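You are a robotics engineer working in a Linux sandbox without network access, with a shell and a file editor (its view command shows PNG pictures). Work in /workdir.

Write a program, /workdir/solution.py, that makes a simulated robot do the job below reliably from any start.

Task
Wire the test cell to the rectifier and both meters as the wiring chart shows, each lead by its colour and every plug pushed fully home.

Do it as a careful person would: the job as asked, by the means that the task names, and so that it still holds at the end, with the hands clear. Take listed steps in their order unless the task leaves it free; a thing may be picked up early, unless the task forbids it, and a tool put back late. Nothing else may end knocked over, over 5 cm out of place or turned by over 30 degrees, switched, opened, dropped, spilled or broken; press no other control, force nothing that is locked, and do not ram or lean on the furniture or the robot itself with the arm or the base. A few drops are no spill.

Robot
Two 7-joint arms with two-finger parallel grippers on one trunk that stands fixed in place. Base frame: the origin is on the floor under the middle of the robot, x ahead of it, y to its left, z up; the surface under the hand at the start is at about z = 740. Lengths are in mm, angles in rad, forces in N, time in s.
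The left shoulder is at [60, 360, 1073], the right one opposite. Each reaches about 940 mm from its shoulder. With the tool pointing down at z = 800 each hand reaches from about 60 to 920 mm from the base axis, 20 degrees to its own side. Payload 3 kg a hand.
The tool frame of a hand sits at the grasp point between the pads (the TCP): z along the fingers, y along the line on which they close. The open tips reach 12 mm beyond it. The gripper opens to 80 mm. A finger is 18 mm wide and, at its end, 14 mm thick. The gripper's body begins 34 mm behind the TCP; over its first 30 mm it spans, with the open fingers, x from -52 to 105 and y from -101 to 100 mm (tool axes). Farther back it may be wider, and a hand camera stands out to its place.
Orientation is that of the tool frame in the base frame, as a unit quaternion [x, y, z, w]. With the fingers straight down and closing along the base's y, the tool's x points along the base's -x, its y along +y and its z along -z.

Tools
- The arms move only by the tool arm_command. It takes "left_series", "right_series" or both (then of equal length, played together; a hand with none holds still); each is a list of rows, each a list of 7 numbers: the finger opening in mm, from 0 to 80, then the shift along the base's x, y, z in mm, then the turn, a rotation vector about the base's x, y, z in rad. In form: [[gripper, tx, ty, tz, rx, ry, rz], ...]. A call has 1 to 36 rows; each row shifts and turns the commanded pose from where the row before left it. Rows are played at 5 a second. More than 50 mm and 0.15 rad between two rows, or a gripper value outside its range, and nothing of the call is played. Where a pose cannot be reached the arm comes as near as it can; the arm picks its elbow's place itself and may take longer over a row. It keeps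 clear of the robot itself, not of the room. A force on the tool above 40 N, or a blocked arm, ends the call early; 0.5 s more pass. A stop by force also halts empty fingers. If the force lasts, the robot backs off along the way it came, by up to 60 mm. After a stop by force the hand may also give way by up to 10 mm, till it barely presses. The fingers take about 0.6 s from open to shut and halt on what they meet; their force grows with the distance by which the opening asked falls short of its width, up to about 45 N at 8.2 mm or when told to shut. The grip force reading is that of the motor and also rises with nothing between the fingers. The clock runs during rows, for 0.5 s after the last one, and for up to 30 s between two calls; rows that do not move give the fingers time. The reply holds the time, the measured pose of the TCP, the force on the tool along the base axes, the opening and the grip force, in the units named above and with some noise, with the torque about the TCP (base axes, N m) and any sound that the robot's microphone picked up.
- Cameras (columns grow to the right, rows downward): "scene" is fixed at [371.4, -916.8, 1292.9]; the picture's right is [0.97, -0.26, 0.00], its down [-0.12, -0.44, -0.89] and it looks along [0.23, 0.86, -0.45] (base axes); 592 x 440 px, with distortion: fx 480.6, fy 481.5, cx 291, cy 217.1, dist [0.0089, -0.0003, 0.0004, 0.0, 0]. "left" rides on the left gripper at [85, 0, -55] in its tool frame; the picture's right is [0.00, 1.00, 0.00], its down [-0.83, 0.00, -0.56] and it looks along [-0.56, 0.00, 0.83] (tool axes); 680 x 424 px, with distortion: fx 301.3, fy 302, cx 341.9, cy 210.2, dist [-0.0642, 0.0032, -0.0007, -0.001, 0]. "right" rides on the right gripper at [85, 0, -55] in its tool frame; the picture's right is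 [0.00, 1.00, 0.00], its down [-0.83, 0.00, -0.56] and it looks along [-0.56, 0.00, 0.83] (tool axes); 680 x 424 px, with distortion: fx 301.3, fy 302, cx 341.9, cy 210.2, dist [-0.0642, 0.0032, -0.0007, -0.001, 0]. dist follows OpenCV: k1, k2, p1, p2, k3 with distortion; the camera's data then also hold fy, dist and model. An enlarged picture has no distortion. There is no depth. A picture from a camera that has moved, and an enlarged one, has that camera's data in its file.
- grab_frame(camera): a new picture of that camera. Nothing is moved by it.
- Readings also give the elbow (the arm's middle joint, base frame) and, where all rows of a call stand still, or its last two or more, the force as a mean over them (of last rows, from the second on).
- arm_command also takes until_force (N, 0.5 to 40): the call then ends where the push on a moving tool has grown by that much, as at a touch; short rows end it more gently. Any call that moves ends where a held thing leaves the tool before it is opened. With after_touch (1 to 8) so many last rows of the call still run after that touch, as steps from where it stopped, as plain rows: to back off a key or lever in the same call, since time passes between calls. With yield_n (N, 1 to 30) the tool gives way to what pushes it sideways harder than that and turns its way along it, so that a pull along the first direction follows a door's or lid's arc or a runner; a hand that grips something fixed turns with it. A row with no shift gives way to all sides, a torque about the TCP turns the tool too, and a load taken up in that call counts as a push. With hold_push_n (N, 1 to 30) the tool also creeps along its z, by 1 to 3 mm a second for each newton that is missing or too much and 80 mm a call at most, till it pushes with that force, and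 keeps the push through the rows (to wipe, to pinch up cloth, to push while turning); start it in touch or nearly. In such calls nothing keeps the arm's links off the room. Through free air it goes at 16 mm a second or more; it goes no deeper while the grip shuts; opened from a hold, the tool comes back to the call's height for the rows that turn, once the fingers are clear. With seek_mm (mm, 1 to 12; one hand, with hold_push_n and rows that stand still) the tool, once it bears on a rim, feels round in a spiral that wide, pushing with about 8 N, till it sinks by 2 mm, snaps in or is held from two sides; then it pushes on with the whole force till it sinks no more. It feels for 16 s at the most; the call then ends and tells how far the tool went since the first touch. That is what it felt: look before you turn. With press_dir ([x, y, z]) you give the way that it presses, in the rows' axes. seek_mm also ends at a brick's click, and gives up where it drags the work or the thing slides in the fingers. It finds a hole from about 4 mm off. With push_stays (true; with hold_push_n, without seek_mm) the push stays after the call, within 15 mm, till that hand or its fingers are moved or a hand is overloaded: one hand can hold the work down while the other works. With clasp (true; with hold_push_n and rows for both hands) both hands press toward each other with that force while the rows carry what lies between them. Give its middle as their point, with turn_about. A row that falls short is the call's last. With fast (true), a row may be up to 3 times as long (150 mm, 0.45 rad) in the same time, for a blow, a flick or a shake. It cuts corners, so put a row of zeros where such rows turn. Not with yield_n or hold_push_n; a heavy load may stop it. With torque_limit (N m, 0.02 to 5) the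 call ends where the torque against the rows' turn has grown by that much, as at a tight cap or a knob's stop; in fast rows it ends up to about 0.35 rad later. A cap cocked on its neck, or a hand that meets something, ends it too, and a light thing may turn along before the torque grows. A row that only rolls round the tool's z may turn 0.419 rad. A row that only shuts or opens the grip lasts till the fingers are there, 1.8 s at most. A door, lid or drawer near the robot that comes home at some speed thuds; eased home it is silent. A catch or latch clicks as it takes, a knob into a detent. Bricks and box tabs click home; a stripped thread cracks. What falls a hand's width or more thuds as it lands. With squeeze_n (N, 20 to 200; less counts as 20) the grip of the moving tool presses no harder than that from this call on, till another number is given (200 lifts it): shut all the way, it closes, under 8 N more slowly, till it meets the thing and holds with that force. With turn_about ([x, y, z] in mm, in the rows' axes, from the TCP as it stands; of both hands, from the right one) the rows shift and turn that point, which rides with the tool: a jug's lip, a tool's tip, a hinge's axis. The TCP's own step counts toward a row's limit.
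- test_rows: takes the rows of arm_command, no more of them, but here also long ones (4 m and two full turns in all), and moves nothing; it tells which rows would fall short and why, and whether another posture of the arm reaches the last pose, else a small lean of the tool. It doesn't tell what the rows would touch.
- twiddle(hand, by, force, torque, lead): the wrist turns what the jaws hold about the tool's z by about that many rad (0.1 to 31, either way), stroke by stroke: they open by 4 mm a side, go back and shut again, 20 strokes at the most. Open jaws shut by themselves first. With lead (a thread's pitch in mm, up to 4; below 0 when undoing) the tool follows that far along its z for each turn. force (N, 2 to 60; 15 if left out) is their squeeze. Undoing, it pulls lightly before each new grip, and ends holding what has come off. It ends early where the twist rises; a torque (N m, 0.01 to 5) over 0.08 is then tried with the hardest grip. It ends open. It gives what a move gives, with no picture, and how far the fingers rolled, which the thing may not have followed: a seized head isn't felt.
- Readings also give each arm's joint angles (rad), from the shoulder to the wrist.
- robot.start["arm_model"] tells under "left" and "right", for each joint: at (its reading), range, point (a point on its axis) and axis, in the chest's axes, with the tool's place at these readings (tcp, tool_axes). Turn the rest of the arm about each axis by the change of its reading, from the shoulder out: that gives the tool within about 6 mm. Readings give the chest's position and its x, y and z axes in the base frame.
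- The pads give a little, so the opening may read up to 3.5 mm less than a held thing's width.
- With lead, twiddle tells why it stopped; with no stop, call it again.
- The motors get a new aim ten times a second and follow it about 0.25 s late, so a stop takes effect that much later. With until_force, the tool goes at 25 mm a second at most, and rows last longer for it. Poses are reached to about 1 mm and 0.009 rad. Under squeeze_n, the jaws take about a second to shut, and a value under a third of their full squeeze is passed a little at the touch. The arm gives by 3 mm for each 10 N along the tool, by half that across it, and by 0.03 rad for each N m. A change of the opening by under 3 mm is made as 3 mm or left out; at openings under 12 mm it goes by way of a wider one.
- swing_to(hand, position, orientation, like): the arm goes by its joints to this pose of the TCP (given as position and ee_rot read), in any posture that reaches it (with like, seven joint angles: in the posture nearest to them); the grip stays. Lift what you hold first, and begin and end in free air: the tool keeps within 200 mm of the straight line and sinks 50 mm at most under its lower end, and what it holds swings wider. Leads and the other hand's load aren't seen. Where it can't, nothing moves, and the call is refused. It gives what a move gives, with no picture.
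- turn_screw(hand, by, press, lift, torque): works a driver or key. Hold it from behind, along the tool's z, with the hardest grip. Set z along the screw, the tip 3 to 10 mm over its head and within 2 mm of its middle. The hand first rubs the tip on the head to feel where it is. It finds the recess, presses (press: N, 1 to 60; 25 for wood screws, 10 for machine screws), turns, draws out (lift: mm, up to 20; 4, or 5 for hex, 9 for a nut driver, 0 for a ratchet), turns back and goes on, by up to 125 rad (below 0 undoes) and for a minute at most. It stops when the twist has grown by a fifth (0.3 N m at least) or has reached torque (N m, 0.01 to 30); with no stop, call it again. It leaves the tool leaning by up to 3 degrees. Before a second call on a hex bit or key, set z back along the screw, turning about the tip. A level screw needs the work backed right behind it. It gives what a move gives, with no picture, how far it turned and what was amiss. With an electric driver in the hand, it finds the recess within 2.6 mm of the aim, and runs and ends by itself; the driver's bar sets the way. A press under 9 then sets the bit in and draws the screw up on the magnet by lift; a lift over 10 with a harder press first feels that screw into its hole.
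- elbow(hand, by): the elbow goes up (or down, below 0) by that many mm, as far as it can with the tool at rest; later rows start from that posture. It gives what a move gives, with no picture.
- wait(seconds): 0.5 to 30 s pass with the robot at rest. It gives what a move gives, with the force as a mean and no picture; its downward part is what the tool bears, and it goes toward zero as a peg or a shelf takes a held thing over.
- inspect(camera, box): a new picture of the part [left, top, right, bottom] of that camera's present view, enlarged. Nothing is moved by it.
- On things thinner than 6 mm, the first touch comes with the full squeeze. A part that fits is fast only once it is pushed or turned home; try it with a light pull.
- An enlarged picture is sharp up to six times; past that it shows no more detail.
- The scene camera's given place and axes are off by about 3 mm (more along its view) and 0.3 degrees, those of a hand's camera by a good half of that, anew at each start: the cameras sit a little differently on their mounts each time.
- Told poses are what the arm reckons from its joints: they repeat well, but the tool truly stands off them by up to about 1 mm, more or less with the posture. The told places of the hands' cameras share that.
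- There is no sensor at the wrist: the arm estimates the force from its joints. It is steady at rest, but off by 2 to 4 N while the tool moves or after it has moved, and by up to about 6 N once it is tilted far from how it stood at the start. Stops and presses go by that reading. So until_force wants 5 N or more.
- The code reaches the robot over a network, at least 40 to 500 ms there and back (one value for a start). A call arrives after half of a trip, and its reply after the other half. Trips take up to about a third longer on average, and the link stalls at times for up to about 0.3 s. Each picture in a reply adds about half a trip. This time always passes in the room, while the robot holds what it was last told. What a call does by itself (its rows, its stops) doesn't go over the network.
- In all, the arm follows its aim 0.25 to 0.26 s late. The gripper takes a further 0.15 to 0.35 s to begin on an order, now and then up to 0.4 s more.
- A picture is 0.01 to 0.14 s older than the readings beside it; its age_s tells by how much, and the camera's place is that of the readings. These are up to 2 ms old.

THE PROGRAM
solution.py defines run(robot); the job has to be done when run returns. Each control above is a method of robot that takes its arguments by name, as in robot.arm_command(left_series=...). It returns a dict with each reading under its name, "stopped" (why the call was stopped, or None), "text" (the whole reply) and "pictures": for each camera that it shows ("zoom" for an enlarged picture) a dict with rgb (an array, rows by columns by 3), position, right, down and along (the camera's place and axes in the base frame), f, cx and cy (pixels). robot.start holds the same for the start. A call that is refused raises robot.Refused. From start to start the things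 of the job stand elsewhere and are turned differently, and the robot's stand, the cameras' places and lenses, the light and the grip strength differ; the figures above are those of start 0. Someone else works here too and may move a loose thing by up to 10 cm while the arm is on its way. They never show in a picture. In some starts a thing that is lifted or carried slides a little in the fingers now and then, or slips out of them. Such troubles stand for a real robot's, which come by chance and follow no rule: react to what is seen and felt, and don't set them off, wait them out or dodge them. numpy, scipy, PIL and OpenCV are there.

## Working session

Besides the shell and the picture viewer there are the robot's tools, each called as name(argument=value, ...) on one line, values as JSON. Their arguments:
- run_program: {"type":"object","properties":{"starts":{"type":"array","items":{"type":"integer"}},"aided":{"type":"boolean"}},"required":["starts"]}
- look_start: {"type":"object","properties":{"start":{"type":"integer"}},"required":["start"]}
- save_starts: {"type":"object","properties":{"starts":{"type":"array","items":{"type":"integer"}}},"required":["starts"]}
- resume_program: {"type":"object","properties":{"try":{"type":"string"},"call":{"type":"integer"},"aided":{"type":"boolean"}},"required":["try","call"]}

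Start 0 reads:
time: 0.0
left_position: [505.0, 235.1, 1075.9]
left_ee_rot: [0.001, 1.0, 0.001, 0.0]
left_force: [0.0, 0.0, 0.0]
left_moment: [0.0, 0.0, 0.0]
left_opening: 80.1
left_gripper_force: 0.1
left_joint angles: [0.133, -0.262, 0.134, 2.342, 0.038, 1.058, 0.241]
left_elbow: [56.0, 349.1, 1399.0]
right_position: [575.7, -270.5, 1065.3]
right_ee_rot: [0.001, 1.0, 0.0, 0.0]
right_force: [0.0, 0.0, 0.0]
right_moment: [0.0, 0.0, 0.0]
right_opening: 80.1
right_gripper_force: 0.0
right_joint angles: [0.086, -0.065, 0.084, 2.161, 0.007, 1.045, 0.168]
right_elbow: [121.1, -347.8, 1393.8]
chest position: [0.0, 0.1, 1073.0]
chest axes: [[1.0, -0.0002, 0.0], [0.0002, 1.0, 0.0], [0.0, 0.0, 1.0]]
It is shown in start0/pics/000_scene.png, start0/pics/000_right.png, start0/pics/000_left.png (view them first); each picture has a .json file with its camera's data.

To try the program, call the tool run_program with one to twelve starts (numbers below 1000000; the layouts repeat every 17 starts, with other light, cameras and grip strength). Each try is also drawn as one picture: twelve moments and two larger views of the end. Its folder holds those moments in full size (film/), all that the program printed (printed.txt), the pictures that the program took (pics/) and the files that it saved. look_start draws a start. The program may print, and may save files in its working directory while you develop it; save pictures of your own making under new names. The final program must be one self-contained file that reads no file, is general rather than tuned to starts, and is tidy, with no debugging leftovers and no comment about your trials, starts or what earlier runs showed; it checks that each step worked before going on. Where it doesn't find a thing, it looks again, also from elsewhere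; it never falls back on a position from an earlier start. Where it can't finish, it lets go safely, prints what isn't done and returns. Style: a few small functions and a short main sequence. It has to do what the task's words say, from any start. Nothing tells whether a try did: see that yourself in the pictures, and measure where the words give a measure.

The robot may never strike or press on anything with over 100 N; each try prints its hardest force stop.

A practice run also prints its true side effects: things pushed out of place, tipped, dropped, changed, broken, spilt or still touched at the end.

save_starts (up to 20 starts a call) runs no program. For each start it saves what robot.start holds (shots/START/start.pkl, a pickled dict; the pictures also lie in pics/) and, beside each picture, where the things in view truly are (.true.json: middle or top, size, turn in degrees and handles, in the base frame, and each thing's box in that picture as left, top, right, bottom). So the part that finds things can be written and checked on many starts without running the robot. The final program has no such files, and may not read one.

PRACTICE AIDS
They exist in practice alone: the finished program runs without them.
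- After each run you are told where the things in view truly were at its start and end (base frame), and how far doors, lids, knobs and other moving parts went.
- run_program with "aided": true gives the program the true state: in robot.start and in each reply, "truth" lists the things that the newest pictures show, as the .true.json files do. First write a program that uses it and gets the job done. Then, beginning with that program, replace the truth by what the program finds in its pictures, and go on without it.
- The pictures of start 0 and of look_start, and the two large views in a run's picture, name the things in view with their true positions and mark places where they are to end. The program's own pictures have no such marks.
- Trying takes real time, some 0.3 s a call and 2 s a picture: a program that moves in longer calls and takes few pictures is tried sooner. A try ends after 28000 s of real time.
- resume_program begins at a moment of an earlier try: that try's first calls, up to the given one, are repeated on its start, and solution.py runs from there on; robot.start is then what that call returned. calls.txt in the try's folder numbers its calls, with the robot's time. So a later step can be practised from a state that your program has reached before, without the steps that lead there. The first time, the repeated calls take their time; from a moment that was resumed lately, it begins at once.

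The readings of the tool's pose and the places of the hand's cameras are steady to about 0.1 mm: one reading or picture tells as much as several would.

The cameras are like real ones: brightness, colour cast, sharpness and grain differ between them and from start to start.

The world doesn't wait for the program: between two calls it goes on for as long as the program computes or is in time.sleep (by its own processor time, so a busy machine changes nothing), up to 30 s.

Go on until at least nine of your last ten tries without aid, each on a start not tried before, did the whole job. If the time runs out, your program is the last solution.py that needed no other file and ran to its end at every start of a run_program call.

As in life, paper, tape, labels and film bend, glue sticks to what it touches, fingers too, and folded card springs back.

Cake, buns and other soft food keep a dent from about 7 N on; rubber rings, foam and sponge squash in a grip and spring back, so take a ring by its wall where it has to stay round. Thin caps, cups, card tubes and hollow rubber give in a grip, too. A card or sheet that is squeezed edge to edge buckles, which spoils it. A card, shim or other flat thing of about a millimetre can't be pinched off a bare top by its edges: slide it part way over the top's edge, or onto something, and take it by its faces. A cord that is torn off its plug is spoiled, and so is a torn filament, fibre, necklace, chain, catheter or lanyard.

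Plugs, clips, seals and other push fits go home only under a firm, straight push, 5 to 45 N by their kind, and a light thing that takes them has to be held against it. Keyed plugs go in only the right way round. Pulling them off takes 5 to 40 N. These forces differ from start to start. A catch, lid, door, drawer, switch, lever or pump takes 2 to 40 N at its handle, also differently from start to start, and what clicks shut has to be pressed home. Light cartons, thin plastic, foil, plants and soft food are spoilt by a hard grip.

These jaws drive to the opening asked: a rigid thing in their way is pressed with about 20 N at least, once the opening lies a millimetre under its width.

```bash
cd /workdir; ls -laR . | head -50; cat start0/pics/*.json; nproc; python3 -c "import cv2, scipy, numpy; print(cv2.__version__, scipy.__version__, numpy.__version__)"
```

```text
.:
total 16
drwxr-xr-x  4 agent agent 4096 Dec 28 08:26 .
drwxr-xr-x 22 root  root  4096 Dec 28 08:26 ..
drwxr-xr-x  2 agent agent 4096 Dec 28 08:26 pics
drwxr-xr-x  3 agent agent 4096 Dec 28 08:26 start0

./pics:
total 8
drwxr-xr-x 2 agent agent 4096 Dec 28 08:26 .
drwxr-xr-x 4 agent agent 4096 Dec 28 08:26 ..

./start0:
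total 12
drwxr-xr-x 3 agent agent 4096 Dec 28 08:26 .
drwxr-xr-x 4 agent agent 4096 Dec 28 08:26 ..
drwxr-xr-x 2 agent agent 4096 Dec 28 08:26 pics

./start0/pics:
total 1220
drwxr-xr-x 2 agent agent   4096 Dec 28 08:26 .
drwxr-xr-x 3 agent agent   4096 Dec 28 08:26 ..
-rw-r--r-- 1 agent agent    270 Jan  1  1970 000_left.json
-rw-r--r-- 1 agent agent 433316 Jan  1  1970 000_left.png
-rw-r--r-- 1 agent agent    273 Jan  1  1970 000_right.json
-rw-r--r-- 1 agent agent 432211 Jan  1  1970 000_right.png
-rw-r--r-- 1 agent agent    270 Jan  1  1970 000_scene.json
-rw-r--r-- 1 agent agent 359373 Jan  1  1970 000_scene.png
{"position": [419.3, 234.8, 1132.4], "right": [0.0039, 1.0, 0.0027], "down": [0.8264, -0.0047, 0.563], "along": [0.563, 0.0002, -0.8264], "f": 301.3, "cx": 341.9, "cy": 210.2, "fy": 302.0, "dist": [-0.0642, 0.0032, -0.0007, -0.001, 0], "model": "radial", "age_s": 0.037}{"position": [490.9, -271.7, 1120.3], "right": [0.003, 1.0, 0.0017], "down": [0.8268, -0.0034, 0.5624], "along": [0.5624, -0.0003, -0.8268], "f": 301.3, "cx": 341.9, "cy": 210.2, "fy": 302.0, "dist": [-0.0642, 0.0032, -0.0007, -0.001, 0], "model": "radial", "age_s": 0.036}{"position": [371.4, -916.8, 1292.9], "right": [0.9651, -0.262, 0.0], "down": [-0.1184, -0.4363, -0.892], "along": [0.2337, 0.8608, -0.4521], "f": 480.6, "cx": 291.0, "cy": 217.1, "fy": 481.5, "dist": [0.0089, -0.0003, 0.0004, 0.0, 0], "model": "radial", "age_s": 0.069}2
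4.12.0 1.16.1 2.3.5
```

View /workdir/start0/pics/000_scene.png

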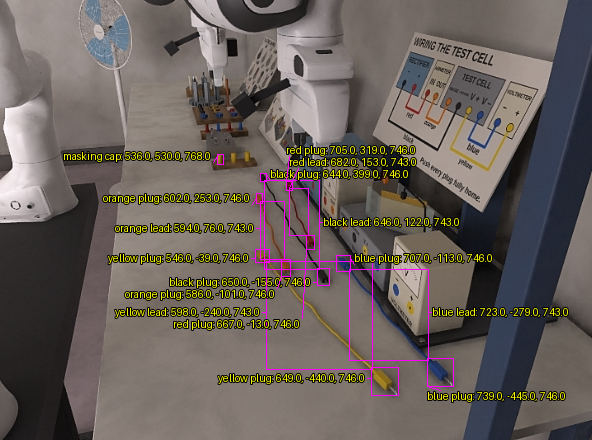

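View /workdir/start0/pics/000_right.png

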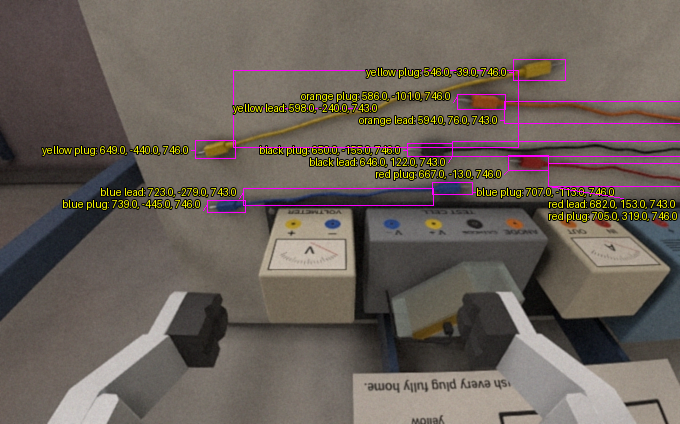

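View /workdir/start0/pics/000_left.png

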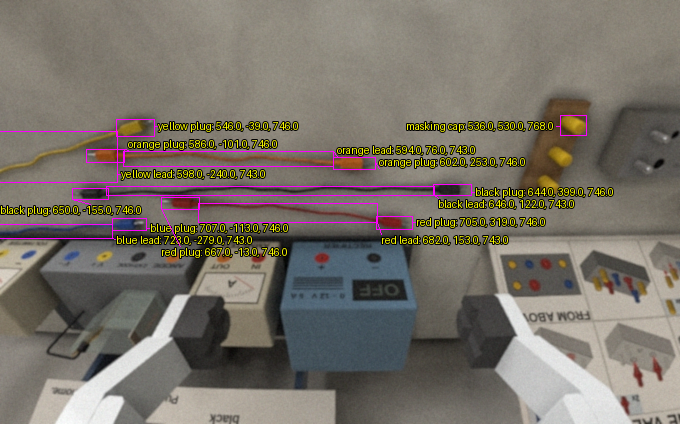

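save_starts(starts=[0,1,2,3,4,5,6,7,8,9,10,11,12,13,14,15,16])

```text
shots/0: start.pkl, pics/000_scene.true.json, pics/000_right.true.json, pics/000_left.true.json
shots/1: start.pkl, pics/000_scene.true.json, pics/000_right.true.json, pics/000_left.true.json
shots/2: start.pkl, pics/000_scene.true.json, pics/000_right.true.json, pics/000_left.true.json
shots/3: start.pkl, pics/000_scene.true.json, pics/000_right.true.json, pics/000_left.true.json
shots/4: start.pkl, pics/000_scene.true.json, pics/000_right.true.json, pics/000_left.true.json
shots/5: start.pkl, pics/000_scene.true.json, pics/000_right.true.json, pics/000_left.true.json
shots/6: start.pkl, pics/000_scene.true.json, pics/000_right.true.json, pics/000_left.true.json
shots/7: start.pkl, pics/000_scene.true.json, pics/000_right.true.json, pics/000_left.true.json
shots/8: start.pkl, pics/000_scene.true.json, pics/000_right.true.json, pics/000_left.true.json
shots/9: start.pkl, pics/000_scene.true.json, pics/000_right.true.json, pics/000_left.true.json
shots/10: start.pkl, pics/000_scene.true.json, pics/000_right.true.json, pics/000_left.true.json
shots/11: start.pkl, pics/000_scene.true.json, pics/000_right.true.json, pics/000_left.true.json
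shots/12: start.pkl, pics/000_scene.true.json, pics/000_right.true.json, pics/000_left.true.json
shots/13: start.pkl, pics/000_scene.true.json, pics/000_right.true.json, pics/000_left.true.json
shots/14: start.pkl, pics/000_scene.true.json, pics/000_right.true.json, pics/000_left.true.json
shots/15: start.pkl, pics/000_scene.true.json, pics/000_right.true.json, pics/000_left.true.json
shots/16: start.pkl, pics/000_scene.true.json, pics/000_right.true.json, pics/000_left.true.json
```

```bash
cd /workdir; ls shots/0 shots/0/pics; cat shots/0/pics/000_scene.true.json; echo; python3 -c "
import pickle
d=pickle.load(open('shots/0/start.pkl','rb'))
for k,v in d.items():
    if k=='pictures':
        for c,p in v.items(): print(c,{kk:(vv if kk!='rgb' else vv.shape) for kk,vv in p.items()})
    else: print(k,repr(v))
"
```

```text
shots/0:
pics
start.pkl

shots/0/pics:
000_left.json
000_left.png
000_left.true.json
000_right.json
000_right.png
000_right.true.json
000_scene.json
000_scene.png
000_scene.true.json
{"time_s": 0.0, "things": [{"name": "black lead", "centre": [646.0, 122.0, 743.0], "corners": [[649.0, -128.0, 746.0], [644.0, 372.0, 746.0], [644.0, 372.0, 746.0], [649.0, -128.0, 746.0]], "top_z": 747.0, "box": [264, 180, 319, 269]}, {"name": "black plug", "centre": [644.0, 399.0, 746.0], "size": [13.0, 13.0, 58.0], "yaw": 93.0, "tilt": 90, "foot_top_z": [740.0, 753.0], "box": [260, 173, 266, 181]}, {"name": "black plug", "centre": [650.0, -155.0, 746.0], "size": [13.0, 13.0, 58.0], "yaw": 91.0, "tilt": 90, "foot_top_z": [740.0, 753.0], "box": [317, 268, 329, 285]}, {"name": "yellow lead", "centre": [598.0, -240.0, 743.0], "corners": [[642.0, -414.0, 746.0], [553.0, -65.0, 746.0], [553.0, -65.0, 746.0], [642.0, -414.0, 746.0]], "top_z": 747.0, "box": [266, 261, 372, 369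]}, {"name": "yellow plug", "centre": [546.0, -39.0, 746.0], "size": [13.0, 13.0, 58.0], "yaw": 105.0, "tilt": 90, "foot_top_z": [740.0, 753.0], "box": [255, 249, 269, 262]}, {"name": "yellow plug", "centre": [649.0, -440.0, 746.0], "size": [13.0, 13.0, 58.0], "yaw": 172.0, "tilt": 90, "foot_top_z": [740.0, 753.0], "box": [371, 367, 398, 395]}, {"name": "orange lead", "centre": [594.0, 76.0, 743.0], "corners": [[601.0, 226.0, 746.0], [601.0, 226.0, 746.0], [587.0, -74.0, 746.0], [587.0, -74.0, 746.0]], "top_z": 747.0, "box": [260, 201, 284, 259]}, {"name": "orange plug", "centre": [602.0, 253.0, 746.0], "size": [13.0, 13.0, 58.0], "yaw": 18.0, "tilt": 90, "foot_top_z": [740.0, 753.0], "box": [256, 193, 262, 203]}, {"name": "orange plug", "centre": [586.0, -101.0, 746.0], "size": [13.0, 13.0, 58.0], "yaw": 156.0, "tilt": 90, "foot_top_z": [740.0, 753.0], "box": [281, 259, 290, 276]}, {"name": "blue lead", "centre": [723.0, -279.0, 743.0], "corners": [[736.0, -418.0, 747.0], [710.0, -140.0, 746.0], [710.0, -140.0, 746.0], [736.0, -418.0, 747.0]], "top_z": 747.0, "box": [349, 269, 428, 360]}, {"name": "blue plug", "centre": [707.0, -113.0, 746.0], "size": [13.0, 13.0, 58.0], "yaw": 115.0, "tilt": 90, "foot_top_z": [740.0, 753.0], "box": [336, 255, 350, 271]}, {"name": "blue plug", "centre": [739.0, -445.0, 746.0], "size": [13.0, 13.0, 58.0], "yaw": 67.0, "tilt": 90, "foot_top_z": [740.0, 753.0], "box": [427, 358, 453, 386]}, {"name": "red lead", "centre": [682.0, 153.0, 743.0], "corners": [[700.0, 292.0, 746.0], [700.0, 292.0, 746.0], [669.0, 14.0, 746.0], [669.0, 14.0, 746.0]], "top_z": 747.0, "box": [289, 188, 308, 235]}, {"name": "red plug", "centre": [705.0, 319.0, 746.0], "size": [13.0, 13.0, 58.0], "yaw": 79.0, "tilt": 90, "foot_top_z": [740.0, 753.0], "box": [286, 181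, 292, 190]}, {"name": "red plug", "centre": [667.0, -13.0, 746.0], "size": [13.0, 13.0, 58.0], "yaw": 118.0, "tilt": 90, "foot_top_z": [740.0, 753.0], "box": [306, 235, 314, 249]}, {"name": "masking cap", "centre": [536.0, 530.0, 768.0], "size": [17.0, 17.0, 28.0], "yaw": -90.0, "tilt": 0, "foot_top_z": [754.0, 782.0], "box": [217, 154, 223, 164]}]}
stopped None
text 'time: 0.0\nleft_position: [505.0, 235.1, 1075.9]\nleft_ee_rot: [0.001, 1.0, 0.001, 0.0]\nleft_force: [0.0, 0.0, 0.0]\nleft_moment: [0.0, 0.0, 0.0]\nleft_opening: 80.1\nleft_gripper_force: 0.1\nleft_joint angles: [0.133, -0.262, 0.134, 2.342, 0.038, 1.058, 0.241]\nleft_elbow: [56.0, 349.1, 1399.0]\nright_position: [575.7, -270.5, 1065.3]\nright_ee_rot: [0.001, 1.0, 0.0, 0.0]\nright_force: [0.0, 0.0, 0.0]\nright_moment: [0.0, 0.0, 0.0]\nright_opening: 80.1\nright_gripper_force: 0.0\nright_joint angles: [0.086, -0.065, 0.084, 2.161, 0.007, 1.045, 0.168]\nright_elbow: [121.1, -347.8, 1393.8]\nchest position: [0.0, 0.1, 1073.0]\nchest axes: [[1.0, -0.0002, 0.0], [0.0002, 1.0, 0.0], [0.0, 0.0, 1.0]]'
time 0.0
left_position [505.0, 235.1, 1075.9]
left_ee_rot [0.001, 1.0, 0.001, 0.0]
left_force [0.0, 0.0, 0.0]
left_moment [0.0, 0.0, 0.0]
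left_opening 80.1
left_gripper_force 0.1
left_joint angles [0.133, -0.262, 0.134, 2.342, 0.038, 1.058, 0.241]
left_elbow [56.0, 349.1, 1399.0]
right_position [575.7, -270.5, 1065.3]
right_ee_rot [0.001, 1.0, 0.0, 0.0]
right_force [0.0, 0.0, 0.0]
right_moment [0.0, 0.0, 0.0]
right_opening 80.1
right_gripper_force 0.0
right_joint angles [0.086, -0.065, 0.084, 2.161, 0.007, 1.045, 0.168]
right_elbow [121.1, -347.8, 1393.8]
chest position [0.0, 0.1, 1073.0]
chest axes [[1.0, -0.0002, 0.0], [0.0002, 1.0, 0.0], [0.0, 0.0, 1.0]]
scene {'position': array([ 371.4, -916.8, 1292.9]), 'right': array([ 0.9651, -0.262 ,  0.    ]), 'down': array([-0.1184, -0.4363, -0.892 ]), 'along': array([ 0.2337,  0.8608, -0.4521]), 'f': 480.6, 'cx': 291.0, 'cy': 217.1, 'fy': 481.5, 'dist': array([ 0.0089, -0.0003,  0.0004,  0.    ,  0.    ]), 'model': 'radial', 'age_s': 0.069, 'rgb': (440, 592, 3)}
right {'position': array([ 490.9, -271.7, 1120.3]), 'right': array([0.003 , 1.    , 0.0017]), 'down': array([ 0.8268, -0.0034,  0.5624]), 'along': array([ 5.624e-01, -3.000e-04, -8.268e-01]), 'f': 301.3, 'cx': 341.9, 'cy': 210.2, 'fy': 302.0, 'dist': array([-0.0642,  0.0032, -0.0007, -0.001 ,  0.    ]), 'model': 'radial', 'age_s': 0.036, 'rgb': (424, 680, 3)}
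left {'position': array([ 419.3,  234.8, 1132.4]), 'right': array([0.0039, 1.    , 0.0027]), 'down': array([ 0.8264, -0.0047,  0.563 ]), 'along': array([ 5.630e-01,  2.000e-04, -8.264e-01]), 'f': 301.3, 'cx': 341.9, 'cy': 210.2, 'fy': 302.0, 'dist': array([-0.0642,  0.0032, -0.0007, -0.001 ,  0.    ]), 'model': 'radial', 'age_s': 0.037, 'rgb': (424, 680, 3)}
arm_model {'left': {'at': [0.13265, -0.2611, 0.13387, 2.34241, 0.03805, 1.05802, 0.2412], 'range': [[-2.86234, 2.86234], [-1.72788, 1.72788], [-2.86234, 2.86234], [0.10472, 3.03687], [-2.86234, 2.86234], [-0.57596, 3.12414], [-3.64774, 2.07694]], 'point': [[60.0, 360.0, 0.0], [60.0, 360.0, 0.0], [-20.8, 370.8, 305.3], [56.0, 349.4, 326.4], [419.3, 256.2, 209.9], [419.3, 256.2, 209.9], [504.8, 235.1, 103.0]], 'axis': [[0.0, 0.0, -1.0], [0.1323, 0.9912, 0.0], [0.2558, -0.0342, -0.9661], [0.2589, 0.9653, 0.0344], [-0.846, 0.2094, 0.4904], [0.2409, 0.9705, 0.0013], [-0.0006, -0.0011, 1.0]], 'slides': [False, False, False, False, False, False, False], 'tcp': [504.8, 235.2, 3.0], 'tool_axes': [[-1.0, 0.0021, -0.0006], [0.0021, 1.0, 0.0011], [0.0006, 0.0011, -1.0]]}, 'right': {'at': [0.08622, -0.06475, 0.0843, 2.16072, 0.00628, 1.04545, 0.16825], 'range': [[-2.86234, 2.86234], [-1.72788, 1.72788], [-2.86234, 2.86234], [0.10472, 3.03687], [-2.86234, 2.86234], [-0.57596, 3.12414], [-3.64774, 2.07694]], 'point': [[60.0, -360.0, 0.0], [60.0, -360.0, 0.0], [39.6, -361.8, 315.3], [120.8, -347.8, 320.7], [489.1, -285.1, 199.4], [489.1, -285.1, 199.4], [575.8, -270.4, 92.4]], 'axis': [[0.0, 0.0, 1.0], [-0.0862, 0.9963, 0.0], [-0.0644, -0.0056, 0.9979], [-0.1696, 0.9855, -0.0054], [0.853, 0.144, -0.5016], [-0.1665, 0.986, 0.0], [0.0, 0.0, -1.0]], 'slides': [False, False, False, False, False, False, False], 'tcp': [575.8, -270.4, -7.6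], 'tool_axes': [[-1.0, 0.001, 0.0], [0.001, 1.0, 0.0], [0.0, 0.0, -1.0]]}}
```

```bash
cd /workdir; mkdir -p view; python3 -c "
import cv2, numpy as np
for cam in ['scene','left','right']:
  for part,rng in enumerate([range(0,6),range(6,12),range(12,17)]):
    ims=[cv2.imread(f'shots/{i}/pics/000_{cam}.png') for i in rng]
    for im,i in zip(ims,rng): cv2.putText(im,str(i),(5,25),0,1,(0,255,0),2)
    while len(ims)<6: ims.append(np.zeros_like(ims[0]))
    cv2.imwrite(f'view/{cam}_{part}.png',np.vstack([np.hstack(ims[:3]),np.hstack(ims[3:])]))
"
```

```text
(no output)
```

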